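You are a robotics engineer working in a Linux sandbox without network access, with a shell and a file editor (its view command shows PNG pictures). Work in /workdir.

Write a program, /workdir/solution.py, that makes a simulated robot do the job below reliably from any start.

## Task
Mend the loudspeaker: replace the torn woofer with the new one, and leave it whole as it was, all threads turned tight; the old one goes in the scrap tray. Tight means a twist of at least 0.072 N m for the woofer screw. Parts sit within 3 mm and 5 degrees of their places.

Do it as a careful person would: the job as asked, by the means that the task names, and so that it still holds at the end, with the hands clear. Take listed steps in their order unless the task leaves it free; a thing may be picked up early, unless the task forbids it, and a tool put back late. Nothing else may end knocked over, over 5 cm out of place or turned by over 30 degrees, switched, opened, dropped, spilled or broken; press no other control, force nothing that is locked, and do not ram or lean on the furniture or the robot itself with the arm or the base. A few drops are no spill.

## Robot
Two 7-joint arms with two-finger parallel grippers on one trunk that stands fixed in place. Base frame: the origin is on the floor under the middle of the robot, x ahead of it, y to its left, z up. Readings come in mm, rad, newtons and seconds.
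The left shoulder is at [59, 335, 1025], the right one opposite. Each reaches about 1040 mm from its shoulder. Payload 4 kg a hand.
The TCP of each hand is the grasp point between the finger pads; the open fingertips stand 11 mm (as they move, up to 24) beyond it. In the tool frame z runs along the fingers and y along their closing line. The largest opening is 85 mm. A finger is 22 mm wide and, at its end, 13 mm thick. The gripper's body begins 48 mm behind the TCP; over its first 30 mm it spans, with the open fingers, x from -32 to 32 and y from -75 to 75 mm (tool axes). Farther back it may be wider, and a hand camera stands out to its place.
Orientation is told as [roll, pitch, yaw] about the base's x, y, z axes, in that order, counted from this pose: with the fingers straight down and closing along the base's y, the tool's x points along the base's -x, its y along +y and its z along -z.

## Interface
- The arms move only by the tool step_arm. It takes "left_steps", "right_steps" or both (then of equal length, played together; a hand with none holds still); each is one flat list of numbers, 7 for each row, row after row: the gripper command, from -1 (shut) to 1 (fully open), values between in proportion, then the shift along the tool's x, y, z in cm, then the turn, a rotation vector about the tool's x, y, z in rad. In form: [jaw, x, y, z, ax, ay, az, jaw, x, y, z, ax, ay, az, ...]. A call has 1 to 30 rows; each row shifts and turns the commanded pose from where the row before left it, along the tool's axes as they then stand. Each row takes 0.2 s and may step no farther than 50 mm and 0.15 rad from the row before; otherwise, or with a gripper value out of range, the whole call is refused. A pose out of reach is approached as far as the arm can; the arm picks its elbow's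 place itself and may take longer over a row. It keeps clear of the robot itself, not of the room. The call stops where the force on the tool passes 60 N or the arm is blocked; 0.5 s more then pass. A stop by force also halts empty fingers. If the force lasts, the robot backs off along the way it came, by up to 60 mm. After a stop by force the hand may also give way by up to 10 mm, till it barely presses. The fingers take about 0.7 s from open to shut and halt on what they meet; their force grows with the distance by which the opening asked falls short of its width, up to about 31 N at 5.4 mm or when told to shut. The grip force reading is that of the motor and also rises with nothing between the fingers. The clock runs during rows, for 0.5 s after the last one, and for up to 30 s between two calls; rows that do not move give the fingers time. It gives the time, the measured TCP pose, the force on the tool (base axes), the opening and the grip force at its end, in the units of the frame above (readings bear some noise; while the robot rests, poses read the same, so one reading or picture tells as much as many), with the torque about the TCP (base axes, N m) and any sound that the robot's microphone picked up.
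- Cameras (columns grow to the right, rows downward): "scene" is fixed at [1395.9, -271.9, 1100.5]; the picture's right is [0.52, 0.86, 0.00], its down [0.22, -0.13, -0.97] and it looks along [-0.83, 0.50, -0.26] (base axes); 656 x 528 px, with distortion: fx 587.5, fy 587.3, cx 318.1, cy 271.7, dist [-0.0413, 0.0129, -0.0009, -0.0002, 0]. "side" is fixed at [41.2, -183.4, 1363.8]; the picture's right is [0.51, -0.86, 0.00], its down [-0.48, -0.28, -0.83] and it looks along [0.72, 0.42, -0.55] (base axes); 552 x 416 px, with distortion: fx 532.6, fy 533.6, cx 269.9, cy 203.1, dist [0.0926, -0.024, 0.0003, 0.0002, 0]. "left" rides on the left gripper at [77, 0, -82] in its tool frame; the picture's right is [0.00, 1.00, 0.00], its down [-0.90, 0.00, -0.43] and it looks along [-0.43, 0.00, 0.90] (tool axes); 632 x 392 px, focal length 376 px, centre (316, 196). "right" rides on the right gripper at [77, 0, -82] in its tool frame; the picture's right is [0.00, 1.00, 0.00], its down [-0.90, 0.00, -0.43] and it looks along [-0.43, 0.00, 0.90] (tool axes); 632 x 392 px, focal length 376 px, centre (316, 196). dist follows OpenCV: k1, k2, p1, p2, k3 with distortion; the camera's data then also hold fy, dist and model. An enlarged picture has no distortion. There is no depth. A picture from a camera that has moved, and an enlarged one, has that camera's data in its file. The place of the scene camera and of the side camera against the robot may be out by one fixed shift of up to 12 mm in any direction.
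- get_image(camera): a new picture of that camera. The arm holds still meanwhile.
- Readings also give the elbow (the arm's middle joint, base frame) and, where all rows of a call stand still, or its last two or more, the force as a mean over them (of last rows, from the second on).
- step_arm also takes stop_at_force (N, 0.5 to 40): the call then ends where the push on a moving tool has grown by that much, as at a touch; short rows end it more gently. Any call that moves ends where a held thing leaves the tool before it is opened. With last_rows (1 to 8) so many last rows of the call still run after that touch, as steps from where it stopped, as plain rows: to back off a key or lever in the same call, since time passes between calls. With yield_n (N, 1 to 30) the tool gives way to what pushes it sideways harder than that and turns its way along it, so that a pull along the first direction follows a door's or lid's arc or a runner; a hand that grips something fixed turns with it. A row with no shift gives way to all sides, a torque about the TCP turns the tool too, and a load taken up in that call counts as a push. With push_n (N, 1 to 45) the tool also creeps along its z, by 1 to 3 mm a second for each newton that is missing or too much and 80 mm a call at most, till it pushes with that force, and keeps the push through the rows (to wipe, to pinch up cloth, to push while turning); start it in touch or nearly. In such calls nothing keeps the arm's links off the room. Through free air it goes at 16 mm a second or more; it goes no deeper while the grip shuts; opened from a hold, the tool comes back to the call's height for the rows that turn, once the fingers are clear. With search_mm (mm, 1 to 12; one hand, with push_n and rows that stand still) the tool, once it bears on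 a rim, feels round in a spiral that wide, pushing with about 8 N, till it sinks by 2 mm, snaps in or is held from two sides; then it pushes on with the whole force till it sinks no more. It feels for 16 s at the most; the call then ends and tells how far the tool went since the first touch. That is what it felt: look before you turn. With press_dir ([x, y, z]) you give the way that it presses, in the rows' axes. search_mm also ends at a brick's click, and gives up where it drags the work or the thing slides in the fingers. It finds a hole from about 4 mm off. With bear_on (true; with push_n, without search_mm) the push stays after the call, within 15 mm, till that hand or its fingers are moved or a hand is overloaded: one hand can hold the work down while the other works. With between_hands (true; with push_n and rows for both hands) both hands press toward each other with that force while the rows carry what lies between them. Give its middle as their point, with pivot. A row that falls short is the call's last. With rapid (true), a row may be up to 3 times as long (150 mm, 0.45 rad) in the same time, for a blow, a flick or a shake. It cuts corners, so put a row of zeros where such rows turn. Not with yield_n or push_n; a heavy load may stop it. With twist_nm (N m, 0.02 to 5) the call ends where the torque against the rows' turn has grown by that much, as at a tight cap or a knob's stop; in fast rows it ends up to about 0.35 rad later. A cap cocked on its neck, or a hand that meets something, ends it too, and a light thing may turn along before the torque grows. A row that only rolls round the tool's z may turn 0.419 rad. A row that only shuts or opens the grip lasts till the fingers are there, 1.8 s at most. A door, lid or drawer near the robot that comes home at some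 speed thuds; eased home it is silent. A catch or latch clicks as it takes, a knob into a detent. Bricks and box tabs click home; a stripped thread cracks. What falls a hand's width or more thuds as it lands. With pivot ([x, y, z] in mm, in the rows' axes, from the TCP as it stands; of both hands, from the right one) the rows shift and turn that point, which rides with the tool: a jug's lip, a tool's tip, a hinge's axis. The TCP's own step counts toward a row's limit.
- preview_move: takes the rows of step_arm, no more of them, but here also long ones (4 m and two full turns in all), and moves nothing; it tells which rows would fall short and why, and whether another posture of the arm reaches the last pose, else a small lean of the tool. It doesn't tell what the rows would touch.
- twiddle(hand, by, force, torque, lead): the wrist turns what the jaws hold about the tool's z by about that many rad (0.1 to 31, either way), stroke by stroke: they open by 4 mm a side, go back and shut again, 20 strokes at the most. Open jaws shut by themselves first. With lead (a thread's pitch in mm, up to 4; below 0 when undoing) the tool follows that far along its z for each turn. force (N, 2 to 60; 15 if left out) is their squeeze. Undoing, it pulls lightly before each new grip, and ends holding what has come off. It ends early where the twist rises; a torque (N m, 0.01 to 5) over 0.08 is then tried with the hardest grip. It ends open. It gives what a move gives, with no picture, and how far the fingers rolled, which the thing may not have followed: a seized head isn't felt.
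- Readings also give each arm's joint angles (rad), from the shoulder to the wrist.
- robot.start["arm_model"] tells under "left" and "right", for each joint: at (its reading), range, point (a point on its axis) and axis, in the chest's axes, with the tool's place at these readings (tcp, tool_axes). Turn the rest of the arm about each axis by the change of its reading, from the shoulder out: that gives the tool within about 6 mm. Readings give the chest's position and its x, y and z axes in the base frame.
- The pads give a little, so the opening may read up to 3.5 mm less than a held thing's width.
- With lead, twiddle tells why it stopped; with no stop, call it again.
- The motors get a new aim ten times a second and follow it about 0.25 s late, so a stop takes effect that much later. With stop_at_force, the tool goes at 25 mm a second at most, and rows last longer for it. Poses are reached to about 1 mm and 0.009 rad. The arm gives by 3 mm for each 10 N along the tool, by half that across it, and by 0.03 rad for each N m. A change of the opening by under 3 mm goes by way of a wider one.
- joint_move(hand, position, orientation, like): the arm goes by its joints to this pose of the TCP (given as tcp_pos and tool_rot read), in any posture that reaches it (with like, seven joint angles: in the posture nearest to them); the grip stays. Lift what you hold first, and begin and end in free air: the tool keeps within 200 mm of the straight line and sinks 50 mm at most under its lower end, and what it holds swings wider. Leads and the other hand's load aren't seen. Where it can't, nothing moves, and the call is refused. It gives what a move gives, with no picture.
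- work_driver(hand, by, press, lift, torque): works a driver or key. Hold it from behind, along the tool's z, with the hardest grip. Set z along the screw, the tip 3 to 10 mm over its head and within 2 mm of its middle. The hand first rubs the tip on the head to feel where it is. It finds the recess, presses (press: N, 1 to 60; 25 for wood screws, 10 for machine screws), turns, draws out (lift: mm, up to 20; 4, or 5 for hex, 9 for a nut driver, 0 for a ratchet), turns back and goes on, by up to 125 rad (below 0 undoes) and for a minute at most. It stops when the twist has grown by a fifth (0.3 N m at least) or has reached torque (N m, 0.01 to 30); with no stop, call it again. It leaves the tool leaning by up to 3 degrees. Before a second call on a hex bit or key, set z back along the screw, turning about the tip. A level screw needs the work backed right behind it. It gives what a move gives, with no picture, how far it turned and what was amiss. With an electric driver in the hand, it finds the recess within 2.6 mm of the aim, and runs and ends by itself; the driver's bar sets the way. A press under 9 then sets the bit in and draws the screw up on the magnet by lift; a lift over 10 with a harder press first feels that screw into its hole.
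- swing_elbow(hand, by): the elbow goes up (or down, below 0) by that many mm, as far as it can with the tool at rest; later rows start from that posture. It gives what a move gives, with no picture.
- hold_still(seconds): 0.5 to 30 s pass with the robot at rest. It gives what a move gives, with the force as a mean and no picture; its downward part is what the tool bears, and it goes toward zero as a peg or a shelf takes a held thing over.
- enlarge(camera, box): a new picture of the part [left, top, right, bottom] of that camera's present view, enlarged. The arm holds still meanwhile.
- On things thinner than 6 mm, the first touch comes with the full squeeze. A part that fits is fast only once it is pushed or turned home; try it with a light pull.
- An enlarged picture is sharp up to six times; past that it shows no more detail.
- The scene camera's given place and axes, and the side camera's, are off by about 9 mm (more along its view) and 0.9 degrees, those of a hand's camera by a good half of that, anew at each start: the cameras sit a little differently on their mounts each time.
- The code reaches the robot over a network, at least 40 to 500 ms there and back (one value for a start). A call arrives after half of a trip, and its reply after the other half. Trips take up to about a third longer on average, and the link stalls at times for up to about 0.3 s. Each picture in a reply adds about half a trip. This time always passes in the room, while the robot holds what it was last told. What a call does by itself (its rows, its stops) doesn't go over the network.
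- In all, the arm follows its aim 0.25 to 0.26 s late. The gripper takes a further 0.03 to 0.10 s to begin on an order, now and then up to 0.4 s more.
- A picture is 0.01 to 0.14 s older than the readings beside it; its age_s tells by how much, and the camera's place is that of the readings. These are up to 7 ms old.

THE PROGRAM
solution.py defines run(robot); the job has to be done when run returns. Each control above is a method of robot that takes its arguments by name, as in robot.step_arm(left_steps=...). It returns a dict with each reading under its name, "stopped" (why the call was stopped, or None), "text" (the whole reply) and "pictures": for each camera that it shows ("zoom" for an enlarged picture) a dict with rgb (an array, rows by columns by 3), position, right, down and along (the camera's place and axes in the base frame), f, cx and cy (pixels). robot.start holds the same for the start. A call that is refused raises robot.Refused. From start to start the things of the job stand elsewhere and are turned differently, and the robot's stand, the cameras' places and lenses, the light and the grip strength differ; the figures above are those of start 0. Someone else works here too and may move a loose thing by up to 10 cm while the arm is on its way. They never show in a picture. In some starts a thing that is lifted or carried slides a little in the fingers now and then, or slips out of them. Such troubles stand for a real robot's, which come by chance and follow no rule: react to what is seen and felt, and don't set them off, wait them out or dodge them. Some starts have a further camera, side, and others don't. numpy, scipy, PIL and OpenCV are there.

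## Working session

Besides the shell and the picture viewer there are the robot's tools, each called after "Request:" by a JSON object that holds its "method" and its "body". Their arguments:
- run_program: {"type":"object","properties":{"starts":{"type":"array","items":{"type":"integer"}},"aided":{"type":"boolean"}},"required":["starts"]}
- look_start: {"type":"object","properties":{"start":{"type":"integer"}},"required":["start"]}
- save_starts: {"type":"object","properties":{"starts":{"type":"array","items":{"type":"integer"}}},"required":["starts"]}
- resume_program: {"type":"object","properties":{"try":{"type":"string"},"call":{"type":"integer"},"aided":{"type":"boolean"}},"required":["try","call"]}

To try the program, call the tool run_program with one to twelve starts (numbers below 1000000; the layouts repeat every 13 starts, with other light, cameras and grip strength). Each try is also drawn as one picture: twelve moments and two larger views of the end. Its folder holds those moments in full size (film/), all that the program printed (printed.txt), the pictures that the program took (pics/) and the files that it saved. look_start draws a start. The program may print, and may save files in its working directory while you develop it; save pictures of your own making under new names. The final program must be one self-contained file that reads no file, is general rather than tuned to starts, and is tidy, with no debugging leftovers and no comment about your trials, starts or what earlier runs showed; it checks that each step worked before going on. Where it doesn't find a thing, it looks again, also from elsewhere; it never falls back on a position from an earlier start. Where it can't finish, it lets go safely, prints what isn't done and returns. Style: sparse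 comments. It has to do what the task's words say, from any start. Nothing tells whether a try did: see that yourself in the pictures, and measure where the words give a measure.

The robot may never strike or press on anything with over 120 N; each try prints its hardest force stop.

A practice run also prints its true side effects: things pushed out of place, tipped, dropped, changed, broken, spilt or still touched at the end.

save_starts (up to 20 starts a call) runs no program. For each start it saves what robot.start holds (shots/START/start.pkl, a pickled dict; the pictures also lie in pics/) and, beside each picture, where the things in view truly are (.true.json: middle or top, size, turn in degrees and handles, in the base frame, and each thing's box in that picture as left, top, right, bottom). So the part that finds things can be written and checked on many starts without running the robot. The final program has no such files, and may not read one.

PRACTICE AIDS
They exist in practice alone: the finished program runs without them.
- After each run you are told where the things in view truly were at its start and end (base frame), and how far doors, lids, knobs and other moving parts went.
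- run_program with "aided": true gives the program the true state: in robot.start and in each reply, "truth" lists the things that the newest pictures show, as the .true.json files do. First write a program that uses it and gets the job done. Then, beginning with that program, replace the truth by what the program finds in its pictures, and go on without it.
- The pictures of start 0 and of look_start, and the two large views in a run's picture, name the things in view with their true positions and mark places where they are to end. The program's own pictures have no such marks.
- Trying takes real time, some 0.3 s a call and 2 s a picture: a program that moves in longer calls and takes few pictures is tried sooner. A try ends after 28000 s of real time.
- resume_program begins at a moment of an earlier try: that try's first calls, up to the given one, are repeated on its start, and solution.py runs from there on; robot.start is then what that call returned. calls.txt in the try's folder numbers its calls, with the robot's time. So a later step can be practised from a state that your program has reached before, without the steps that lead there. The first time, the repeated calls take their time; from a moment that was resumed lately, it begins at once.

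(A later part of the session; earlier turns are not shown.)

```bash
cd /workdir && sed -n 1,480p src/d_job.py
```

```text
class Job:
    LOOKOUTS = [(0, 0), (0, -150), (-110, -40), (130, -20), (0, 130), (130, -170), (-110, -190)]
    CALIBRATION = [(15, 0, 0, 280, 316, 90), (15, 15, 0, 175, 316, 120), (15, -20, 0, 200, 500, 70),
                   (60, 0, 20, 280, 110, 90), (100, 15, 0, 190, 130, 100), (100, -20, 0, 280, 316, 230),
                   (150, 0, -20, 270, 530, 110), (190, 10, 0, 165, 316, 60), (190, -20, 0, 260, 200, 170)]
    HEAD_IN_HAND = np.array([4.5, 0.0, 17.5])
    HAND_REST = np.array([430.0, 200.0, 1150.0]), attitude(0.3)
    HELPER_REST = np.array([350.0, -430.0, 1150.0]), attitude(-1.0)

    def __init__(self, robot):
        self.robot = robot
        self.hand, self.helper = Arm(robot, 'left', 1), Arm(robot, 'right', -1)
        self.mount, self.table = Mount(), 740.0
        self.cabinet = self.dock = self.tray = self.tip = self.driver_axes = None
        self.green_side, self.was_inward, self.scrapped = 1, None, False
        self.heads = {corner: (*corner, LOOSE_HEAD) for corner in CORNERS}
        self.leftmost = self.hand.aim[0][1] + 70

    # Looking

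    def picture(self):
        return View(self.robot.get_image(camera='left')['pictures']['left'], self.mount)

    def enlarged(self, point, reach):
        (position, R), mount, lens = self.hand.pose(), self.mount, self.robot.start['pictures']['left']
        v = (CAMERA_AXES.T @ (R.T @ (point - position) - mount.seat) - mount.shift) @ rot(mount.turn)
        size = np.array(lens['rgb'].shape[1::-1])
        half = np.clip(reach * lens['f'] / v[2], 33, size.min() / 2)
        column, row = np.clip([lens['cx'], lens['cy']] + lens['f'] * v[:2] / v[2], half, size - half)
        box = [int(column - half), int(row - half), int(column + half), int(row + half)]
        return View(self.robot.enlarge(camera='left', box=box)['pictures']['zoom'], self.mount)

    @staticmethod
    def viewpoint(point, R, distance, column=316, row=120):
        """The hand's pose from which point shows at that pixel."""
        ray = CAMERA_AXES @ [(column - 316) / 376, (row - 196) / 376, 1]
        return point - R @ (CAMERA_AT + distance * ray / np.linalg.norm(ray)), R

    def travel(self, pose, point=FINGERTIPS, clear=255, slack=15):
        """Go to a pose with point at least that high above the table on the way."""
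        hand, z, (position, R) = self.hand, self.table + clear, pose
        over = position + max(0.0, z - (position + R @ point)[2]) * UP
        hand.go(hand.above(point, z), hand.reachable(over, R, point), hand.reachable(position, R, point), slack=slack)

    def overhead(self, point, lean=15, turn=0.0):
        """An attitude with the camera on the far side, from where it looks nearly straight down."""
        toward = radial(point) + turn
        return attitude(toward + np.pi, lean * DEG, toward)

    def scan(self, name, near, height, find):
        """Look from one place after another round near, till find gives the thing's place."""
        for dx, dy in self.LOOKOUTS:
            middle = np.array([near[0] + dx, min(near[1] + dy, self.leftmost), self.table + height])
            far = apart(middle, SHOULDER)
            if far > 730 and height < CABINET_HEIGHT:
                pose = self.viewpoint(middle, self.overhead(middle, 28), 350)
            else:
                R = attitude(radial(middle) + 0.5, max(-15, (far - 520) / 10) * DEG)
                pose = self.viewpoint(middle, R, 480 - 0.75 * height, row=150)
            self.travel(pose, slack=200)
            place = find(self.picture(), middle)
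            if place:
                return place
        raise Trouble(f'{name} is nowhere to be seen')

    def scan_for(self, name, near, height, outline, yaws, grain, enough):
        def find(view, middle):
            place = view.search(outline, middle, 330 - 0.6 * height, yaws, grain)
            return place if place.support > enough else None

        return self.scan(name, near, height, find)

    def spot(self, view, outline, place, enough, yaws, grain=2.0):
        """The place in view of a thing last seen at place, which may have been moved since; else None."""
        there = view.settle(outline, place, (4, 1.5, 1))
        return best_of([there, there.support < 0.6 and view.search(outline, place.origin, 130, yaws, grain)], enough)

    def find_cabinet(self, outline=CABINET, overhead=False):
        yaws = np.arange(0, 360, 6) * DEG
        for attempt in range(4):
            if self.cabinet is None or attempt > 1 and not self.hand.holding:
                self.cabinet = self.scan_for('the loudspeaker', (620, 70), CABINET_HEIGHT, outline, yaws, 3, 0.5)
            middle = self.cabinet.at(0, 40)
            if self.hand.holding == 'driver':
                R = self.upright(radial(middle) + 0.4 + 0.1 * attempt)
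                position, R = self.viewpoint(middle, R, 340, 505, 100)
                position[2] = max(position[2], middle[2] + 45 - (R @ self.tip)[2])
                self.travel((position, R), self.tip, CABINET_HEIGHT + 45, slack=60)
            else:
                R = self.overhead(middle) if overhead else attitude(radial(middle) + 0.5, 14 * DEG)
                self.travel(self.viewpoint(middle, R, 250 + 40 * attempt), clear=CABINET_HEIGHT + 70, slack=60)
            view = self.picture()
            found = self.spot(view, outline, self.cabinet, 0.4, yaws)
            if found:
                moved, self.cabinet = apart(found.origin, self.cabinet.origin), found
                if moved < 25:
                    return view
        raise Trouble('the loudspeaker cannot be made out')

    def cabinet_stayed(self, view):
        """Follow the cabinet's small shifts in a view that shows only a part of it."""
        old, new = self.cabinet, view.settle(BOX, self.cabinet, (4, 1.5, 1))
        if new.support < 0.07 or apart(new.origin, old.origin) > 3:
            return False
        share = min(0.5, new.support)
        self.cabinet = Place(old.origin + share * (new.origin - old.origin), old.yaw + share * (new.yaw - old.yaw))
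        return True

    def find_driver(self):
        """The driver stands in its block and shows a white cross on its red top."""
        def find(view, middle):
            rgb, points = view.from_above(middle, 260, 1.0)
            red = np.nan_to_num(rgb[..., 0] - 1.7 * rgb[..., 1] - 10) > 0
            ring = np.float32([[9 < np.hypot(x, y) < 13 for x in range(-13, 14)] for y in range(-13, 14)])
            pale = np.nan_to_num(rgb[..., 1])
            score = cv2.blur(pale, (5, 5)) - cv2.filter2D(pale, -1, ring / ring.sum())
            score *= cv2.filter2D(np.float32(red), -1, ring / ring.sum()) > 0.9
            if score.max() < 30:
                return None
            best = points.reshape(-1, 3)[score.argmax()]
            place = self.enlarged(best, 35).search(CROSS, best, 8, np.arange(0, 90, 15) * DEG, 0.5)
            return place if place.support > 0.7 else None

        place = self.scan('the electric driver', (370, 190), BLOCK_HEIGHT - HOLE_DEPTH + DRIVER_LENGTH, find)
        self.dock = Place(level(place.origin, self.table + BLOCK_HEIGHT), wrap(place.yaw, np.pi / 2))
        return place.origin

    def calibrate(self):
        """Find the camera's true seat and the table's height from several views of the cross on the driver."""
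        for _ in range(3):
            self.mount = Mount()
            cross, sights, levers, gaps = self.find_driver(), [], [], []
            for yaw, tilt, roll, distance, column, row in self.CALIBRATION:
                R = rot((radial(cross) + 0.35 + yaw * DEG) * UP) @ rot(-tilt * DEG * Y) @ rot(roll * DEG * X) @ FLIP
                self.hand.go(self.viewpoint(cross, R, distance, column, row), slack=60)
                view = self.enlarged(cross, 35)
                levers.append(np.c_[view.tool_axes, -X, -Y])
                gaps.append(view.eye - self.hand.pose()[0])
                place = view.search(CROSS, cross, 25, np.arange(0, 90, 15) * DEG, 0.5)
                if place.support > 0.7:
                    sights.append((view, (view.pixel(place.origin) - view.centre) / view.f))

            def misses(n):
                seen = [((n[6:] - v.eye) @ v.axes - n[:3]) @ rot(n[3:6]) for v, _ in sights]
                errors = [p[:2] - slope * p[2] for p, (_, slope) in zip(seen, sights)]
                return np.concatenate(errors + [n[:3] / 40, n[3:6] / 0.08])

            result = least_squares(misses, [0, 0, 0, 0, 0, 0, *cross], x_scale='jac')
            if len(sights) >= 8 and abs(result.fun[:-6]).max() < 0.7:
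                told = least_squares(lambda n: np.ravel(levers @ n - gaps), [*CAMERA_AT, 0, 0], loss='soft_l1',
                                     f_scale=0.2).x
                self.mount = Mount(told[:3], level(told[3:], 0), result.x[:3], result.x[3:6])
                cross = result.x[6:] + self.mount.bias
                self.table = cross[2] - DRIVER_LENGTH + HOLE_DEPTH - BLOCK_HEIGHT
                self.dock = Place(level(cross, self.table + BLOCK_HEIGHT), self.dock.yaw)
                return
        raise Trouble("the hand's camera could not be calibrated")

    # Moving

    def get_ready(self):
        """Both arms go to rest with their elbows up, the right one first."""
        for arm, (position, R) in (self.helper, self.HELPER_REST), (self.hand, self.HAND_REST):
            arm.go(arm.above(ZERO, 1130))
            like = [-arm.sense * radial(position, arm.shoulder), 0.3, 0, 1.3, 0, 1.5, 2.4]
            arm.reading = self.robot.joint_move(hand=arm.side, position=position.tolist(), like=like,
                                                orientation=rotvec(R @ FLIP).tolist())
            arm.aim = arm.pose()

    def room(self, position, R):
        """How far the hand in that pose keeps from the things on the table and from the arm's limits."""
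        balls = position + HAND_BALLS[:, :3] @ R.T
        boxes = [(self.cabinet, (0, 40, 0), (75, 115)), (self.dock, (42, 0, 0), (95, 35)),
                 (self.dock, (0, 0, 156), (22, 26)), (self.dock, (84, 0, 126), (15, 15))]
        roll = self.hand.yaw_and_swing(position, R)[0] - radial(position)
        gaps = [self.hand.spare_reach(position, R), 100 * (roll - 0.2)]
        for place, top, half in boxes:
            offsets = (balls - place.origin) @ place.R - top
            outside = np.maximum(0, np.c_[abs(offsets[:, :2]) - half, offsets[:, 2]])
            gaps += list(np.linalg.norm(outside, axis=1) - HAND_BALLS[:, 3])
        return min(gaps)

    def roomiest(self, attitudes, *targets):
        """The first attitude that leaves room with the fingertips at those targets, else the one that leaves most."""
        return max(attitudes, key=lambda R: min(12, *(self.room(target - R @ FINGERTIPS, R) for target in targets)))

    def feed(self, point, goal, R, height, slack, force, offsets):
        """Lower a held thing's point from that height to goal, trying a little aside wherever it stops short."""
        hand = self.hand
        for offset in offsets:
            hand.put(point, goal - offset + height * UP, R, 0.4)
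            hand.feel(-(height + 1) * UP, force, 1.2)
            if hand.at(point)[2] < goal[2] + slack:
                return True
            hand.go(hand.above(point, goal[2] + height), step=4)
        return False

    # The driver

    def upright(self, yaw):
        """The hand's attitude at that yaw that holds the driver straight up."""
        return rot((yaw + np.pi) * UP) @ self.driver_axes.T

    def measure_driver(self, view):
        tip, R = view.in_room(self.tip, self.driver_axes)
        grip = tip + DRIVER_GRIP * R[:, 2]
        guesses = [(slide, tilt) for slide in (0, -8, 8, -16, 16, -24, -32) for tilt in (0, -7, 7, -14, 14, -22, 22)]
        for slide, tilt in sorted(guesses, key=lambda guess: np.hypot(*guess)):
            Q = R @ rot(tilt * DEG * Y)
            tip, Q, support = view.settle_free(PANEL, grip + (slide - DRIVER_GRIP) * Q[:, 2], Q, (4, 1.5, 0.7), 0.02)
            if support > 0.85:
                self.tip, self.driver_axes = view.in_hand(tip, Q)
                return
        self.hand.play()  # a fresh reading tells whether it has slipped out
        raise Trouble('the driver is not in the hand as it should be')

    def take_driver(self):
        """Grip the driver and raise it, its shaft still in the block."""
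        hand = self.hand
        for attempt in range(4):
            if attempt > 1:
                try:
                    self.find_driver()
                except Trouble:
                    self.recover_driver()
            R = attitude(self.dock.yaw + np.pi, 24 * DEG)
            tip = self.dock.at(z=-HOLE_DEPTH)
            hand.set_jaw(70)
            self.travel((tip + (DRIVER_LENGTH + 27) * UP, R))
            tip, axes, support = self.picture().settle_free(DRIVER, tip, self.dock.R, (6, 2, 0.7), 0.02)
            if support < 0.7:
                continue
            grip = tip + DRIVER_GRIP * axes[:, 2]
            self.dock = Place(level(tip + HOLE_DEPTH * axes[:, 2], self.dock.origin[2]), bearing(axes[:, 0]))
            R = attitude(self.dock.yaw + np.pi, 24 * DEG)
            hand.go((grip + 46 * UP, R))
            if hand.feel(-44 * UP, 5, 5):
                continue
            hand.put(ZERO, grip, R, 0.7, 3)
            if not 38 < hand.grip(0, 5) < 47:
                hand.grip(70)
                continue
            hand.holding = 'driver'
            position, R = hand.pose()
            self.tip, self.driver_axes = R.T @ (tip - position), R.T @ axes
            hand.rise(HOLE_DEPTH - 25, 12)
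            return
        raise Trouble('the driver could not be taken')

    def turn_in_dock(self, yaw):
        self.measure_driver(self.picture())
        now = wrap(bearing(self.hand.aim[1] @ -self.driver_axes[:, 0]) - np.pi / 2) + np.pi / 2
        turns = [self.upright(angle) for angle in np.linspace(now, yaw, 2 + int(abs(yaw - now) / 0.12))]
        self.hand.go(*[(self.dock.at(z=-25) - R @ self.tip, R) for R in turns])

    def draw_driver(self):
        hand = self.hand
        hand.go(hand.above(self.tip, self.dock.origin[2] + 30), step=12)
        hand.go((self.dock.at(30, -90, 30) - hand.aim[1] @ self.tip, None), step=25)

    def dock_driver(self):
        """Bring the driver's shaft into its hole."""
        hand = self.hand
        for attempt, reach in enumerate((10, 30, 110, 30)):
            R = self.upright(self.dock.yaw + np.pi)
            position, R = self.viewpoint(self.dock.origin, R, 310 + 30 * (attempt % 3), 150, 50)
            position[2] = max(position[2], self.dock.origin[2] + 40 - (R @ self.tip)[2])
            self.travel((position, R), self.tip, CABINET_HEIGHT + 35)
            self.measure_driver(self.picture())
            hole = self.enlarged(self.dock.origin, 30 + reach).search(BLOCK_HOLE, self.dock.origin, reach, [0], 0.5)
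            if hole.support < 0.6:
                continue
            self.dock = Place(hole.origin, self.dock.yaw)
            R = self.upright(self.dock.yaw + np.pi)
            hand.go((hole.at(z=35) - R @ self.tip, R))
            self.measure_driver(self.picture())
            hand.put(self.tip, hole.at(z=3), self.upright(self.dock.yaw + np.pi), 0.6)
            if hand.feel(-28 * UP, 3, 2):
                hand.press(7, rest=2, search_mm=3)
            if hand.at(self.tip)[2] < hole.origin[2] - 20:
                hand.go(hand.above(self.tip, hole.origin[2] - 25), step=12)
                return
        raise Trouble('the driver could not be put back')

    def leave_driver(self):
        hand = self.hand
        self.turn_in_dock(self.dock.yaw + np.pi)
        hand.feel((28 - HOLE_DEPTH) * UP, 4, 4)
        hand.feel(-8 * UP, 3, 1.5)
        hand.release(68, 70)

    def green_shows(self):
        view = self.picture()
        self.measure_driver(view)
        tip, R = view.in_room(self.tip, self.driver_axes)
        for side in (1, -1):
            spots = np.array([[[0, side * y, BAR_HEIGHT + z] for y in range(24, 33)] for z in range(-6, 7, 2)])
            red, green, blue = np.nan_to_num(view.sample(view.pixel(tip + spots @ R.T))).transpose(2, 0, 1)
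            if np.mean(green > 1.3 * np.maximum(red, blue) + 5) > 0.2:
                self.green_side = side
                return True
        return False

    def set_way(self, inward):
        """The driver turns screws in while the green end of its bar is pushed in; the right hand pushes the bar."""
        hand, helper, push, R = self.hand, self.helper, heading(105 * DEG), attitude(-75 * DEG, 80 * DEG, 105 * DEG)
        for attempt in range(4):
            if self.green_shows() != inward:
                return
            side = self.green_side * (1 if inward or attempt % 2 else -1)
            self.turn_in_dock((15 if side > 0 else 195) * DEG)
            self.measure_driver(self.picture())
            bar = hand.at(self.tip + (BAR_HEIGHT - 5) * self.driver_axes[:, 2])
            outside = bar - 110 * push - R @ FINGERTIPS
            helper.set_jaw(0)
            helper.go((outside + 90 * UP, R), (outside, R))
            helper.put(FINGERTIPS, bar - 42 * push, R, 1.0, 2)
            helper.feel((17 + attempt) * push, 5, 1.5)
            helper.go((outside, R), (outside + 90 * UP, R), self.HELPER_REST)
        raise Trouble("the driver's bar could not be set")

    def seat_bit(self, corner, lowest, highest):
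        """Set the bit into the screw whose head stands between those heights."""
        hand = self.hand
        for attempt in range(3):
            if np.linalg.norm(self.tip) > DRIVER_GRIP + 15:
                self.dock_driver()
                self.leave_driver()
                self.take_driver()
                self.draw_driver()
            if attempt:
                self.measure_driver(self.find_cabinet())
            head = self.cabinet.at(*corner, highest)
            yaw = radial(head) + 0.5
            R = self.upright(yaw)
            self.travel((head + 14 * UP - R @ self.tip, R), self.tip, CABINET_HEIGHT + 35)
            for offset in around(1.0, 3):
                view = self.picture()
                self.measure_driver(view)
                if not self.cabinet_stayed(view):
                    break
                hand.put(self.tip, self.cabinet.at(*corner, highest + 4) + offset, self.upright(yaw), 0.8, 3)
                hand.press(3, rest=7)
                if self.bit_sits(corner, lowest, highest):
                    return
                hand.go(hand.above(self.tip, head[2] + 14), step=10)
        raise Trouble('the bit did not go into a screw')

    def bit_sits(self, corner, lowest, highest, within=2.6):
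        tip = self.cabinet.local(self.hand.at(self.tip))
        return apart(tip, corner) < within and lowest - 4.8 < tip[2] < highest - 1.2

    def draw_bit(self, unwind=0.0):
        hand = self.hand
        position, R = hand.aim[0], rot(unwind * UP) @ hand.aim[1]
        hand.go((position, R), (position, R), hand.reachable(position + 30 * UP, R, self.tip), step=7.5)

    def undo(self, corner):
        hand = self.hand
        for attempt in range(3):
            self.seat_bit(corner, TIGHT_HEAD, LOOSE_HEAD if attempt else TIGHT_HEAD)
            for rows in (20, 6, 6, 6):
                before = hand.at(self.tip)[2]
                hand.press(13, rest=rows)
                if hand.at(self.tip)[2] - before < 0.4:
                    break
            undone = self.bit_sits(corner, LOOSE_HEAD, LOOSE_HEAD + 2, 4.5)
            self.draw_bit()
            if undone:
                return
        raise Trouble('a screw did not come undone')

    def tighten(self, corner):
        """Run the screw down till the twist rises, then prove the twist once more: by hand, else by the motor."""
        hand = self.hand
        for attempt in range(4):
            self.seat_bit(corner, TIGHT_HEAD if attempt else LOOSE_HEAD, LOOSE_HEAD)
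            if self.bit_sits(corner, LOOSE_HEAD, LOOSE_HEAD):
                hand.press(12, rest=8)
            hand.twist(self.tip, -0.147, 0.005, 10, PROOF_TWIST)
            tight = self.bit_sits(corner, TIGHT_HEAD, TIGHT_HEAD, 4.5) and (
                hand.twist(self.tip, -0.29, 0.03, 4, PROOF_TWIST)
                or hand.twist(self.tip, -0.058, 0.004, 10, PROOF_TWIST))
            self.draw_bit(0.05)
            if tight:
                return
        raise Trouble('a screw did not come tight')

    # A fallen driver

    def search_fallen_driver(self, view, middle, reach=260):
        spots = [level(middle, self.table + ground + DRIVER_WIDTH / 2) for ground in (0, 65, CABINET_HEIGHT)]
        return best_of((view.search(LYING_DRIVER, spot, reach, np.arange(0, 360, 6) * DEG, 3) for spot in spots), 0.4)

    def sight_fallen_driver(self, place, slant):
        """Look from above or aslant from one side; gives the camera's place and the lying driver's best fit."""
        roll, middle = rot(slant * DEG * place.R[:, 0]), place.at(55)
        self.travel(self.viewpoint(middle, roll @ self.overhead(middle, 20), 360, row=150), slack=60)
        view, outline = self.enlarged(middle, 140), LYING_DRIVER_ASLANT if slant else LYING_DRIVER
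        place = not slant and self.search_fallen_driver(view, place.origin, 60) or place
        fits = [view.settle_free(outline, place.at(z=z), roll @ place.R @ rot(tilt * DEG * Y), (12, 4, 1.5, 1), 0.02)
                for z in (0, -20, 20) for tilt in (0, 12, -12, 26, -26)]
        return view.eye, *max(fits, key=lambda fit: fit[2])

    def find_fallen_driver(self):
        """The driver's middle and its direction from tip to top; two views each give a plane that it lies in."""
        place = self.scan('the electric driver', (460, 90), DRIVER_WIDTH, self.search_fallen_driver)
        eye, origin, R, support = self.sight_fallen_driver(place, 0)
        sights = [self.sight_fallen_driver(Place(origin, bearing(R[:, 0])), slant) for slant in (27, -27)]
        other_eye, other_origin, Q, other_support = max(sights, key=lambda sight: sight[3])
        if min(support, other_support) < 0.45:
            raise Slipped('the fallen driver cannot be made out')
        normal, rays = np.cross(other_origin - other_eye, Q[:, 0]), origin - eye + [ZERO, 100 * R[:, 0]]
        middle, shaft = (eye + ray * ((other_eye - eye) @ normal) / (ray @ normal) for ray in rays)
        return middle, unit(middle - shaft)

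    def stand_driver(self, yaw):
        """Grip the fallen driver's sides and bring it into its hole, with the hand pointing toward that yaw."""
        hand, (middle, along) = self.hand, self.find_fallen_driver()
        toward, pitch, target = bearing(-along), np.arcsin(along[2]), middle - 2 * UP
        R = self.roomiest([rot(roll * DEG * along) @ attitude(toward + turn, lean * DEG - pitch, toward)
                           for roll in (0, 15, -15) for lean in (30, 15, 0) for turn in (0, np.pi)],
                          *(target + side * heading(toward + np.pi / 2) for side in (15, -15)))
        hand.set_jaw(58)
        self.travel((target - R @ FINGERTIPS - 50 * R[:, 2], R))
        hand.feel(50 * R[:, 2], 5, 4)
        if np.linalg.norm(hand.at(FINGERTIPS) - target) > 9 or not 38 < hand.grip(0) < 53:
            hand.release(62, 40)
            raise Slipped('the fallen driver could not be gripped')
        hand.holding = 'fallen driver'
        position, R = hand.pose()
        axis = unit(R.T @ along * [1, 0, 1])
        across = Y * np.sign(axis[0])
        self.tip = R.T @ (middle - DRIVER_MIDDLE * along - position) * [1, 0, 1]
        self.driver_axes = np.array([np.cross(across, axis), across, axis]).T
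        hand.go(hand.above(ZERO, self.table + 330), step=20)
        self.travel((self.dock.at(z=30) - self.upright(yaw) @ self.tip, self.upright(yaw)), self.tip, 200)
        offsets = [step * heading(yaw) for step in (0, 4, -4, 8, -8, 12, -12, 16, -16)] + around(4, 5)[1:]
        if not self.feed(self.tip, self.dock.at(z=-20), self.upright(yaw), 27, 5, 6, offsets):
            self.travel((position + 20 * UP, R), ZERO, 380)
            self.set_down()
            raise Slipped('the fallen driver did not go into its block')
        hand.feel((19 - HOLE_DEPTH) * UP, 6, 3)
        hand.release(70, 90)

    def turn_driver_home(self, yaw):
        """Turn the driver that stands at that yaw, a quarter at a time, till its panel faces as it did."""
        hand, home, tip = self.hand, self.dock.yaw + np.pi, self.dock.at(z=-HOLE_DEPTH)
        for turn in wrap(home - yaw, np.pi / 2), np.pi / 2, np.pi / 2, np.pi / 2:
            self.travel((tip + (DRIVER_LENGTH + 27) * UP, attitude(home - turn)))
            if not hand.feel(-46 * UP, 5, 5) and hand.grip(0) > 38:
                hand.go((hand.aim[0], attitude(home)))
            hand.release(70, 50)
            self.travel((tip + (DRIVER_LENGTH + 27) * UP, attitude(home, 24 * DEG)))
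            if self.picture().settle_free(DRIVER, tip, self.dock.R, (6, 2, 0.7), 0.02)[2] > 0.7:
                return
        raise Trouble('the driver does not stand in its block as it did')

    def recover_driver(self):
        for _ in range(4):
            self.get_ready()
            self.travel(self.viewpoint(self.dock.origin, attitude(radial(self.dock.origin) + 0.5), 260))
            hole = self.enlarged(self.dock.origin, 80).search(BLOCK_HOLE, self.dock.origin, 60, [0], 0.5)
            if hole.support > 0.6:
                self.dock = Place(hole.origin, self.dock.yaw)
            with suppress(Slipped):
                self.stand_driver(60 * DEG)
                self.get_ready()
                return self.turn_driver_home(60 * DEG)
        raise Trouble('the fallen driver could not be put back')

    # The screws

    def screw_attitude(self, head):
        """Beside the tweeter on the near side, the camera is swung away from the tool block."""
        x, y, _ = self.cabinet.local(head)
        return attitude(radial(head) + (1.2 if x < 0 and y > 60 else 0.5), 17 * DEG)

    def see_heads(self, near, reach=6):
        """The tops of upright screws within reach of that place, clearest first: bright rims round darker recesses."""
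```

```bash
cd /workdir && sed -n 480,952p src/d_job.py
```

```text
        """The tops of upright screws within reach of that place, clearest first: bright rims round darker recesses."""
        view = self.enlarged(near, 14 + reach)
        rgb, points = view.from_above(near, reach + 4, 0.15)
        blue = cv2.GaussianBlur(np.nan_to_num(rgb[..., 2]), (0, 0), 1.5)
        radius = 0.15 * np.hypot(*np.mgrid[-24:25, -24:25])
        rim = cv2.erode(blue, np.uint8(abs(radius - 3.25) < 0.15))
        recess, shine = (cv2.filter2D(blue, -1, part / part.sum()) for part in (radius < 2.3, abs(radius - 3.25) < 0.4))
        steel = shine > 0.42 * np.percentile(view.rgb[..., 2], 90)
        score = (rim - recess) / (rim + recess + 20) * steel * (np.linalg.norm(points - near, axis=2) < reach)
        peaks = (score > 0.01) & (score == cv2.dilate(score, np.ones((31, 31))))
        places = [view.settle(SCREW_HEAD, Place(point, 0), (0.3, 0.2)) for point in points[peaks]]
        merits = score[peaks] + [0.3 * place.support for place in places]
        return [places[k].origin for k in np.argsort(-merits) if merits[k] > 0.26]

    def screw_lifts(self):
        """Light pulls on the held screw, for as long as it rises; tells whether it came free."""
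        start = self.hand.pose()[0][2]
        return not self.hand.feel(8 * UP, 6, 0.8) or self.hand.pose()[0][2] > start + 1 and self.screw_lifts()

    def pick_screw(self, spot):
        """Take the upright screw whose top is near that spot of the cabinet; gives its tip in the hand's axes."""
        hand = self.hand
        for attempt in range(10):
            hand.set_jaw(24)
            self.find_cabinet()
            head = self.cabinet.at(*spot)
            R = self.screw_attitude(head)
            self.travel((head + 14 * UP - R @ self.HEAD_IN_HAND, R), clear=CABINET_HEIGHT + 45)
            heads = self.see_heads(head, min(6 + 3 * attempt, 15))
            if not heads:
                if attempt > 1:
                    break
                continue
            head = heads[0]
            hand.put(self.HEAD_IN_HAND, head + 10 * UP, R, 1.5, 2)
            if hand.feel(-8 * UP, 3, 3):
                continue
            hand.put(self.HEAD_IN_HAND, head, R, 0.7)
            if 7.5 < hand.grip(0) < 10.5:
                hand.holding = 'screw'
                position, R = hand.pose()
                tip = R.T @ (head - SCREW_LENGTH * UP - position) * [1, 0, 1]
                with suppress(Slipped):
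                    free = self.screw_lifts()
                    if not free:
                        hand.play(hand.turned(tip, 0.9, 0.08))
                    if free or self.screw_lifts():
                        hand.go(hand.above(tip, self.cabinet.origin[2] + 22), step=15)
                        return tip
            self.release_screw()
        raise Slipped('a screw could not be picked up')

    def screw_lean(self, grip):
        """How the screw held at grip leans, as a turn from upright; none if that is slight or unclear."""
        view = self.enlarged(grip, 20)
        facing = rot(bearing(view.eye - grip) * UP)
        fits = [view.settle_free(SCREW, grip + shift - SCREW_GRIP * R[:, 2], R, (0.9, 0.5, 0.25), 0.3)
                for R in (facing @ rot(tilt * DEG * Y) for tilt in (0, -11, 11)) for shift in around(1.5, 13)]
        _, R, support = max(fits, key=lambda fit: fit[2] - 0.5 * np.hypot(*fit[1][:2, 2]))
        lean = np.cross(UP, R[:, 2])
        return lean * (support > 0.6 and np.linalg.norm(lean) > 4 * DEG)

    def carry_screw(self, tip, spot):
        """Bring the screw over that spot of the cabinet; gives its tip, the spot's place and the hand's attitude."""
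        goal = self.cabinet.at(*spot)
        R = self.screw_attitude(goal)
        self.travel((level(goal, self.cabinet.origin[2] + 10) - R @ tip, R), tip, CABINET_HEIGHT + 22)
        lean = rot(self.screw_lean(self.hand.at(tip) + SCREW_GRIP * UP))
        return tip + SCREW_GRIP * R.T @ (UP - lean @ UP), goal, lean.T @ R

    def release_screw(self):
        self.hand.release(24, 14, 7)

    def stand_screw(self, tip, corner):
        """Stand the held screw of that corner beside the tweeter."""
        hand = self.hand
        tip, spot, R = self.carry_screw(tip, PARKING[corner])
        hand.put(tip, spot + 5 * UP, R, 1.5, 2)
        if not hand.feel(-11 * UP, 1.5, 0.7):
            raise Trouble('a screw could not be set down')
        self.release_screw()
        heads = self.see_heads(spot + SCREW_LENGTH * UP)
        if not heads:
            raise Slipped('the screw did not stay upright')
        self.heads[corner] = self.cabinet.local(heads[0])

    def park_screw(self, corner):
        try:
            self.stand_screw(self.pick_screw(self.heads[corner]), corner)
        except Slipped:
            self.recover_screw(corner)

    def insert_screw(self, corner):
        for attempt in range(6):
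            try:
                held = self.pick_screw(self.heads[corner])
                tip, goal, R = self.carry_screw(held, (*corner, LOOSE_HEAD - SCREW_LENGTH))
                if not self.feed(tip, goal, R, 9, 1.5, 1.5 + 0.6 * attempt, around(0.8, 13)):
                    self.stand_screw(held, corner)
                    continue
            except Slipped:
                self.recover_screw(corner)
                continue
            self.release_screw()
            self.heads[corner] = (*corner, LOOSE_HEAD + 3)
            if any(apart(head, goal) < 1.8 for head in self.see_heads(goal + SCREW_LENGTH * UP)):
                return
        raise Trouble('a screw does not sit in its hole')

    # A fallen screw

    def see_thread(self, near, reach):
        """What looks most like a lying screw within reach of that place: its thread's middle, x toward its tip."""
        view = self.enlarged(near, reach + 5)
        rgb, points = view.from_above(near, reach + 8, 0.2)
        ripple, inner, places = rgb.mean(2), np.s_[40:-40, 40:-40], []
        ripple = np.nan_to_num(ripple - cv2.blur(ripple, (5, 5)))
        ripple /= cv2.GaussianBlur(abs(ripple), (0, 0), 2) + 0.1
        for yaw in np.arange(0, 180, 10) * DEG:
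            phase = 2 * np.pi / PITCH * points @ heading(yaw)
            power = np.hypot(*(cv2.GaussianBlur(ripple * wave(phase), (0, 0), 5) for wave in (np.sin, np.cos)))
            step = np.int32(np.round(17 * heading(yaw)[1::-1]))
            score = np.min([np.roll(power, k * step, (0, 1)) for k in (-1, 0, 1)], 0)
            score = cv2.GaussianBlur(score, (0, 0), 4)[inner]
            places.append(Place(points[inner].reshape(-1, 3)[score.argmax()], yaw, score.max()))
        thread = best_of(places)

        def facets(end):
            patch = np.array([[thread.at(end * x, y / 4) for y in range(-20, 21)] for x in (6.7, 7.7, 8.7)])
            return np.nansum(abs(np.diff(view.sample(view.pixel(patch)).mean(2))))

        return Place(thread.origin, thread.yaw + np.pi * (facets(1) > facets(-1)), thread.support)

    def grip_lying_screw(self, point, target, R):
        """Bring that point of the fingers down to the surface at target and shut them on the screw's head."""
        hand = self.hand
        hand.set_jaw(18)
        self.travel((target + 24 * UP - R @ point, R), point, CABINET_HEIGHT + 70)
        hand.put(point, target + 18 * UP, R, 0.6)
        hand.feel(-22 * UP, 1.5, 0.8)
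        if hand.at(point)[2] > target[2] + 6 or not 7.5 < hand.grip(0) < 10.5:
            hand.release(18, 20, 7)
            raise Slipped('a fallen screw could not be gripped')
        hand.holding = 'screw'

    def take_lying_screw(self, thread):
        """Lay the screw on a free corner and grip its head there aslant, as if it stood; gives its tip in the hand."""
        hand, goal = self.hand, Place(self.cabinet.at(-58, -58), self.cabinet.yaw + 45 * DEG)
        yaw = goal.yaw + np.pi / 2 + wrap(thread.yaw - goal.yaw - np.pi / 2, np.pi)
        self.grip_lying_screw(FINGERTIPS, thread.at(z=-5), attitude(yaw))
        R = attitude(yaw + goal.yaw - thread.yaw)
        self.travel((goal.at(z=12) - R @ FINGERTIPS, R), clear=CABINET_HEIGHT + 30)
        hand.put(FINGERTIPS, goal.at(z=5), R, 1.0, 2)
        hand.feel(-9 * UP, 1.5, 0.8)
        hand.release(18, 20, 7)
        self.grip_lying_screw(FINGER_CORNER, goal.at(-6.5), attitude(goal.yaw + np.pi, 61 * DEG, goal.yaw))
        position, R = hand.pose()
        hand.rise(70)
        return R.T @ (goal.at(6, 0, 2) - position) * [1, 0, 1]

    def take_leaning_screw(self, corner):
        """Fingers that shut over its hole one way, and then across, set a screw that leans in it upright."""
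        hand, pad, head = self.hand, np.array([0.0, 0.0, 18.0]), self.cabinet.at(*corner, LOOSE_HEAD + 1)
        for turn, lean in (135, -17), (45, 17):
            R = attitude(radial(head) + turn * DEG, lean * DEG)
            hand.release(34, 14, 7)
            self.travel((head + 14 * UP - R @ pad, R), clear=CABINET_HEIGHT + 45)
            hand.put(pad, head + 14 * UP, R, 1.5, 2)
            if hand.feel(-12 * UP, 3, 3):
                raise Slipped('something is in the way over a screw hole')
            hand.put(pad, head, R, 0.7)
            for width in (22, 15, 0):
                hand.grip(width)
            if hand.read('width') < 4:
                raise Slipped('no screw leans in the hole')
        hand.holding = 'screw'
        position, R = hand.pose()
        if not self.screw_lifts():
            self.release_screw()
            raise Slipped('a leaning screw did not come free')
        return R.T @ (head - (SCREW_LENGTH - 2) * UP - position) * [1, 0, 1]

    def take_stray_screw(self, corner):
        """Search the cabinet's top for a screw that lies or stands astray; gives its tip in the hand's axes."""
        last = self.hand.at(FINGERTIPS)
        self.find_cabinet(overhead=True)
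        others = [self.cabinet.at(*spot) for key, spot in self.heads.items() if key != corner]
        tiles = [self.cabinet.at(x, y, 5) for x in range(-57, 58, 38) for y in range(-55, 136, 38)]
        for tile in sorted(tiles, key=lambda tile: apart(tile, last)):
            self.travel(self.viewpoint(tile, self.overhead(tile), 200), clear=CABINET_HEIGHT + 45, slack=60)
            thread = self.see_thread(self.see_thread(tile, 21).origin, 6)
            if thread.support > 0.2 and min(apart(thread.origin, other) for other in others) > 7:
                return self.take_lying_screw(thread)
            for head in self.see_heads(tile + 10 * UP, 28):
                if min(apart(head, other) for other in others) > 8:
                    spot = self.cabinet.local(head)[:2]
                    return self.pick_screw((*spot, LOOSE_HEAD if apart(spot, corner) < 6 else SCREW_LENGTH))
        return self.take_leaning_screw(corner)

    def recover_screw(self, corner):
        for _ in range(6):
            with suppress(Slipped):
                return self.stand_screw(self.take_stray_screw(corner), corner)
        raise Trouble('a fallen screw could not be found and stood up again')

    # The woofers

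    def woofer_stands(self, view, place):
        """A standing woofer shows its blue cone, at the height that fits what is under it."""
        x, y, z = self.cabinet.local(place.origin)
        ground = 0 if abs(x) < 75 and abs(y - 40) < 115 else -CABINET_HEIGHT
        height = FLANGE if np.hypot(x, y) < 8 else ground + WOOFER_HEIGHT
        red, _, blue = view.sample(view.pixel(place.origin + 0.8 * CONE[None, :, :3])).T
        return abs(z - height) < 5 and np.mean(blue > 1.15 * red) > 0.4

    def find_woofer(self, near):
        """Find a stray woofer on the table or on the loudspeaker, and tip it upright if it lies on its side."""
        def wanted(place):
            if self.scrapped:
                return apart(place.origin, self.tray.origin) > 110
            return self.cabinet.local(place.origin)[0] > -110

        def find(view, middle):
            def places(outline, heights, yaws):
                spots = [level(middle + offset, self.table + z) for offset in around(85, 13) for z in heights]
                return filter(wanted, (view.search(outline, spot, 62, yaws, 2.5) for spot in spots))

            heights = WOOFER_HEIGHT, CABINET_HEIGHT + FLANGE, CABINET_HEIGHT + WOOFER_HEIGHT
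            standing = best_of((place for place in places(CONE, heights, [0]) if self.woofer_stands(view, place)), 0.4)
            return standing or best_of(places(LYING_WOOFER, [LYING_HEIGHT], np.arange(0, 360, 10) * DEG), 0.45)

        for _ in range(4):
            place = self.scan('the woofer', near, WOOFER_HEIGHT, find)
            if place.origin[2] > self.table + LYING_HEIGHT + 1:
                return place
            self.tip_upright(place)
            near = place.at(-65)
        raise Trouble('the woofer could not be set upright')

    def tip_upright(self, lying):
        """Push the upper edge of the flange back over the magnet; the plug passes between the fingers."""
        hand, start, end = self.hand, lying.at(8, 0, 27), lying.at(-52, 0, 27)
        R = self.roomiest([attitude(lying.yaw + turn * DEG, lean * DEG, lying.yaw + toward * DEG)
                           for lean in (0, 15) for toward in range(0, 360, 90) for turn in (0, 180)], start, end)
        hand.set_jaw(34)
        self.travel((start + 40 * UP - R @ FINGERTIPS, R))
        if not hand.feel(-40 * UP, 3, 4):
            hand.feel(end - start, 8, 4)
        hand.rise(40)

    def lift_woofer(self, outline, place, attitude_for):
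        """Take a woofer by its plug; gives its middle and axes in the hand's axes."""
        hand = self.hand
        for attempt in range(6):
            R = self.roomiest([rot(turn * DEG * UP) @ attitude_for(place) for turn in (0, 90, -90)], place.origin)
            hand.set_jaw(34)
            self.travel((place.at(z=36 + 60 * (attempt % 2)) - R @ FINGERTIPS, R))
            view = self.picture()
            guesses = [Place(place.at(z=z), place.yaw) for z in (0, 3.5)]
            found = best_of(self.spot(view, outline, guess, 0.45, QUARTER_TURN) for guess in guesses)
            if not found:
                if attempt:
                    place = self.find_woofer(place.origin)
                continue
            moved, place = apart(found.origin, place.origin), found
            if moved > 6:
                continue
            hand.go((place.at(z=24) - R @ FINGERTIPS, R), step=15)
            if hand.feel(-20 * UP, 4, 4):
                continue
            hand.put(FINGERTIPS, place.at(z=2), R, 0.6, 3)
            if not 16 < hand.grip(0) < 23:
                hand.grip(34)
                continue
            hand.holding = 'woofer'
            position, R = hand.pose()
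            held = R.T @ (place.origin - position), R.T @ place.R
            if hand.feel(12 * UP, 14, 3):
                raise Trouble('the woofer does not come free')
            hand.rise(50, 10)
            return held
        raise Trouble('the woofer could not be taken')

    def measure_woofer(self, view, held):
        origin, R, support = view.settle_free(WOOFER, *view.in_room(*held), (5, 1.5, 0.7), 0.05)
        if support < 0.4:
            raise Slipped('the woofer is not in the hand as it should be')
        return view.in_hand(origin, R)

    def carry(self, point, target, R):
        z = self.table + CABINET_HEIGHT + SCREW_LENGTH + WOOFER_HEIGHT + 18
        self.hand.go(self.hand.above(point, z), (level(target, z) - R @ point, R), step=25)

    def set_down(self):
        """Lower whatever is held till it touches, and let go of it."""
        hand = self.hand
        if hand.holding:
            hand.feel((self.table - hand.at(FINGERTIPS)[2]) * UP, 3, 3)
        hand.release(min(85, hand.read('width') + 15), 20)

    def lay_in_tray(self, held):
        hand = self.hand
        for _ in range(3):
            middle = self.tray.origin
            goal = level(middle - 18 * heading(radial(middle)), self.table + TRAY_FLOOR + WOOFER_HEIGHT)
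            R = self.overhead(goal, 28)
            self.carry(held[0], goal, R)
            hand.go((goal + 70 * UP - R @ held[0], R), step=25)
            found = self.spot(self.picture(), TRAY, self.tray, 0.25, QUARTER_TURN, 3)
            if found and apart(found.origin, middle) < 15:
                hand.feel(-62 * UP, 4, 5)
                hand.feel(-14 * UP, 3, 2)
                hand.release(34, 45)
                return
            self.tray = found or self.tray
        raise Trouble('the scrap tray cannot be made out')

    def tray_is_filled(self):
        middle = self.tray.origin
        self.hand.set_jaw(85)
        self.travel(self.viewpoint(middle, self.overhead(middle, 28), 350), slack=200)
        view = self.picture()
        self.tray = self.spot(view, TRAY, self.tray, 0.25, QUARTER_TURN, 3) or self.tray
        red, _, blue = view.from_above(self.tray.origin, 62, 2)[0].T
        return np.mean(red < 1.45 * blue) > 0.1

    def bring_to_tray(self, old):
        """A woofer that falls on the way is taken up and laid down again, even out of the tray."""
        for _ in range(5):
            with suppress(Slipped):
                self.lay_in_tray(self.lift_woofer(CONE, old, lambda place: self.overhead(place.origin, 28)))
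                if self.tray_is_filled():
                    return
            near = self.hand.at(FINGERTIPS)
            self.find_cabinet(BOX, overhead=True)
            old = self.find_woofer(near)
        raise Trouble('the torn woofer could not be brought to the tray')

    def scrap_old_woofer(self):
        near = self.cabinet.origin + [190, -20, 0]
        self.tray = self.scan_for('the scrap tray', near, TRAY_HEIGHT, TRAY, QUARTER_TURN, 3, 0.45)
        self.find_cabinet(overhead=True)
        try:
            self.bring_to_tray(Place(self.cabinet.at(z=FLANGE), self.cabinet.yaw))
        except Trouble:
            if self.hand.holding or not self.tray_is_filled():
                raise
        self.scrapped = True

    def seat_woofer(self, held):
        hand, nominal = self.hand, self.overhead(self.cabinet.origin)

        def square(held):
            yaw = bearing(nominal @ held[1][:, 0])
            return rot((yaw + wrap(self.cabinet.yaw - yaw, np.pi / 2)) * UP) @ held[1].T

        for attempt in range(6):
            self.carry(held[0], self.cabinet.origin, square(held))
            view = self.picture()
            held = self.measure_woofer(view, held)
            found = self.spot(view, BOX, self.cabinet, 0.25, self.cabinet.yaw + np.arange(-30, 31, 5) * DEG)
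            if not found or apart(found.origin, self.cabinet.origin) > 2:
                self.cabinet = found or self.cabinet
                continue
            goal, R = self.cabinet.at(z=FLANGE), square(held)
            hand.put(held[0], goal + (WOOFER_HEIGHT + 5) * UP, R, 1.0, 2)
            if hand.feel((6 - WOOFER_HEIGHT) * UP, 3, 4):
                continue
            if self.feed(held[0], goal, R, 5, 0.6 + 0.15 * attempt, 2, around(0.8, 5)):
                hand.put(held[0], goal + 0.3 * UP, R, 0.4, 8)
                hand.release(34, 45)
                return
        raise Slipped('the new woofer did not go into its seat')

    def fit_new_woofer(self):
        self.find_cabinet(OPEN_CABINET, overhead=True)
        near = self.cabinet.origin - [220, 50, 0]
        new = self.scan_for('the new woofer', near, WOOFER_HEIGHT, WOOFER, QUARTER_TURN, 2, 0.7)

        def attitude_for(place):
            return self.overhead(self.cabinet.origin, turn=wrap(place.yaw - self.cabinet.yaw, np.pi / 2))

        for attempt in range(4):
            with suppress(Slipped):
                self.seat_woofer(self.lift_woofer(WOOFER, new, attitude_for))
                view = self.find_cabinet(overhead=True)
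                cone = view.settle(CONE, Place(self.cabinet.at(z=FLANGE), 0))
                centred = cone.support > 0.4 and apart(cone.origin, self.cabinet.origin) < 1.5 + 0.2 * attempt
                if centred and self.woofer_stands(view, cone):
                    return
            near = self.hand.at(FINGERTIPS)
            self.set_down()
            self.find_cabinet(BOX, overhead=True)
            new = self.find_woofer(near)
        raise Trouble('the new woofer does not sit in its place')

    # The whole job

    def find_bearings(self):
        self.get_ready()
        self.calibrate()

    def drive_screws(self, inward, drive):
        """Work the four screws crosswise."""
        corners = list(CORNERS)
        for _ in range(3):
            with suppress(Slipped):
                self.find_cabinet()
                self.take_driver()
                if self.was_inward is None:
                    self.was_inward = not self.green_shows()
                self.set_way(inward)
                self.draw_driver()
                while corners:
                    drive(corners[0])
                    corners.pop(0)
                return
        raise Trouble('the driver keeps slipping out of the hand')

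    def put_back_driver(self):
        """Leave the driver in its block, its bar set as it was."""
        for _ in range(3):
            with suppress(Slipped):
                if self.hand.holding:
                    self.dock_driver()
                else:
                    self.take_driver()
                self.set_way(self.was_inward)
                self.leave_driver()
                return
        raise Trouble('the driver keeps slipping out of the hand')

    def undo_screws(self):
        self.drive_screws(False, self.undo)

    def take_out_screws(self):
        for corner in PARKING:
            self.park_screw(corner)

    def put_in_screws(self):
        for corner in reversed(PARKING):
            self.insert_screw(corner)

    def tighten_screws(self):
        self.drive_screws(True, self.tighten)

    def let_go(self):
        """Put down whatever is held and take both hands clear."""
        hand, helper = self.hand, self.helper
        with suppress(Exception):
            helper.go(helper.above(ZERO, 1000), self.HELPER_REST)
        with suppress(Exception):
            if hand.holding == 'driver':
                self.dock_driver()
                self.leave_driver()
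        with suppress(Exception):
            self.set_down()
        with suppress(Exception):
            hand.go(hand.above(FINGERTIPS, self.table + 270), slack=200)


def run(robot):
    job = Job(robot)
    steps = [job.find_bearings, job.undo_screws, job.put_back_driver, job.take_out_screws, job.scrap_old_woofer,
             job.fit_new_woofer, job.put_in_screws, job.tighten_screws, job.put_back_driver]
    try:
        while steps:
            steps[0]()
            steps.pop(0)
        print('done: the new woofer is in, its screws are tight and the torn one is in the scrap tray')
    except Exception as trouble:
        print(f'stopped: {trouble}. Not done:', ', '.join(step.__name__.replace('_', ' ') for step in steps))
    job.let_go()
```

```bash
cd /workdir && ls runs | grep -E '^(069|070)' && cat dev/x_drv.py && cat dev/drv.py && cat dev/lg.sh && cat dev/build.sh && python dev/drv.py 070 | cut -c1-220 | head -70
```

```text
069_start300
069_start301
069_start302
069_start303
069_start304
069_start305
069_start306
069_start307
069_start308
069_start309
070_start301
070_start302
070_start303
070_start304
070_start306
070_start307
070_start308
070_start309

def _dtruth():
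    s, d = _T.get('electric cross screwdriver shaft'), _T.get('electric cross screwdriver')
    return s and (s['n'], s['pivot'], s['axis']), d and (d['n'], d['centre'], d['tilt'], d['yaw'])
def _fallen(j, r):
    say('#FALLEN', r[0], 'axis', r[1] * 100, 'tip', r[0] - DRIVER_MIDDLE * r[1], 'true', _dtruth())
    s = _T.get('electric cross screwdriver shaft'); y = unit(np.cross(r[1], UP)); A = np.array([np.cross(y, r[1]), y, r[1]])
    if s: say('#FALLEN err tip', A @ (r[0] - DRIVER_MIDDLE * r[1] - s['pivot']))
_wrap(Job, 'find_fallen_driver', _fallen)
def _drv_test(j):
    hand = j.hand
    rng = np.random.default_rng(int(abs(j.robot.start['left_force'][0] * 100 + j.robot.start['left_joint angles'][0] * 1e4)) + _SEED)
    j.find_cabinet()
    j.take_driver()
    for k in range(_ROUNDS):
        j.draw_driver()
        head = j.cabinet.at(*CORNERS[rng.integers(4)], 35); R = j.upright(radial(head) + 0.5)
        j.travel((head - R @ j.tip, R), j.tip, CABINET_HEIGHT + 35)
        R = j.upright(j.dock.yaw + np.pi)
        position, R = j.viewpoint(j.dock.origin, R, 310, 150, 50)
        path = np.linalg.norm((position - hand.aim[0])[:2]) * rng.uniform(*_SPAN)
        say('#PLAN drop after %.0f' % path); _DROP['driver'] = [path]
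        try: j.dock_driver()
        except Slipped as t: say('#SLIPPED', t, 'tip', hand.at(j.tip))
        else: say('#RESULT no drop'); continue
        try:
            j.recover_driver(); j.take_driver(); say('#RESULT ok')
        except Trouble as t:
            say('#RESULT failed', t, _dtruth()); raise
    j.put_back_driver2()
    raise Trouble('end of test')
def _pb(j): j.set_way(False); j.leave_driver()
Job.put_back_driver2 = _pb
Job.undo_screws = _drv_test
_SEED, _ROUNDS, _SPAN = 1, 3, (0.4, 1.0)
import sys,re,glob
for f in sorted(glob.glob('/workdir/runs/%s_start*/log.txt'%sys.argv[1])):
    out=[];sups=[];pokes=0
    for l in open(f):
        l=re.sub(r' +',' ',l.strip())
        if 'free LYING' in l: sups.append(float(l.split()[-1])); continue
        if sups: out.append('v%.2f'%max(sups)); sups=[]
        if l.startswith('#PLAN'): out.append('\n  DROP')
        if l.startswith('#FALLEN err'): out.append('err'+l[15:])
        if re.search(r'stand_driver/feed l 2\d',l): pokes+=1
        if l.startswith('# feed'): out.append(l[2:11]+'(%d)'%pokes); pokes=0
        if l.startswith('#RESULT'): out.append(l[:60])
        if 'TOUCH' in l and 'stand_driver l' in l: out.append('T')
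        if 'stand_driver l 4 ' in l: out.append('w'+l.split(' w ')[1].split()[0])
        if 'turn_driver_home' in l and 'get_image' in l: out.append('q')
        if 'leant' in l or 'force on the tool' in l or 'blocked' in l and l[0]!='#' and l[0]!='P': out.append('!!'+l[:40])
    print(f.split('/')[-2],' '.join(out)[:700])
#!/bin/bash
# lg.sh run from to : compact log between call numbers
awk -v a=$2 -v b=$3 '/^  [0-9]+ /{n=$1} n>=a && n<=b' /workdir/runs/$1/log.txt | sed -E 's/  +/ /g; s/\[ /[/g; s/ \]/]/g; s/stop_at_force/saf/; s/\x27//g; s/ screws \[\(/ S (/' | cut -c1-${4:-190}
#!/bin/bash
cd /workdir
cat src/[a-z]_*.py > solution.py
[ "$1" = debug ] && cat dev/shim.py >> solution.py
[ -n "$2" ] && cat "$2" >> solution.py
python -c "import runpy; runpy.run_path('solution.py')" && wc -l solution.py
070_start301 
  DROP v0.83 v0.54 v0.40 err [ 7.64 -1.69 -0.47] T w62.1 w62.1 v0.83 v0.54 v0.33 err [-0.26 -1.82 0.34] T w62.6 w62.6 v0.85 v0.57 v0.35 err [ 8.38 -1.99 -0.94] T w63.0 w63.0 v0.85 v0.62 v0.32 err [-0.6 -1.81 -0.17] T w61
070_start302 
  DROP v0.72 v0.37 v0.47 err [-29.28 -2.29 -21.92] T w61.9 w61.9 v0.98 v0.86 v0.63 err [1.33 0.91 0.25] w44.0 feed True(10) T w70.7 q #RESULT ok 
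  DROP v0.83 v0.80 v0.43 err [ 1.47 -1.01 -1.28] w45.5 feed True(11) T w70.4 q #RESULT ok 
  DROP #RESULT failed the electric driver is nowhere to be seen ((2
070_start303 
  DROP v0.96 v0.72 v0.75 err [ 1.08 0.57 -0.23] w47.2 feed True(1) T w70.4 q q #RESULT ok 
  DROP v0.85 v0.78 v0.79 err [-4.55 -1.12 -0.31] w42.6 feed True(3) T w70.8 q q #RESULT ok 
  DROP v0.91 v0.63 !!187 462 recover_driver/stand_driver/find #RESULT failed the left arm did not get there: stopped in ro
070_start304 
  DROP v0.85 v0.79 v0.68 err [ 1.23 -0.9 -1.13] w57.5 w45.7 feed True(1) T w70.1 q q #RESULT ok 
  DROP v0.85 v0.78 v0.41 err [ 1.88 -1.7 -0.9 ] T w62.2 w62.2 v0.85 v0.76 v0.40 err [ 1.34 -1.67 -0.68] T w62.1 w62.1 v0.85 v0.77 v0.39 err [ 1.22 -1.57 -0.8 ] T w61.8 w61.8 v0.86 v0.78 v0.41 err [ 1.37 -1.71 -0.7 ] T w6
070_start306 
  DROP v0.96 v0.86 v0.78 err [ 2.27 -0.16 1.22] w45.2 feed True(10) T w70.8 q q #RESULT ok 
  DROP v0.10 #RESULT failed the left arm did not get there: out of reach 
070_start307 
  DROP v0.32 v0.36 #RESULT failed the left arm did not get there: out of reach 
070_start308 
  DROP v0.81 v0.80 v0.65 err [ 0.55 0.15 -0.57] w42.1 feed True(1) w70.3 q q #RESULT ok 
  DROP v0.69 v0.24 v0.21 v0.68 v0.22 v0.22 v0.73 v0.22 v0.21 v0.74 v0.22 v0.21 #RESULT failed the fallen driver could not be put back ((169
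070_start309 
  DROP v0.42 v0.26 v0.34 v0.53 v0.41 v0.53 err [ -0.67 -0.15 -334.24] T w62.1 w62.1 v0.48 v0.53 v0.29 err [-13.3 5.88 -13.95] T w63.2 w62.5 v0.52 v0.73 v0.24 err [ 3.16 -0.78 0.16] T w62.6 w62.6 #RESULT failed the fallen
```

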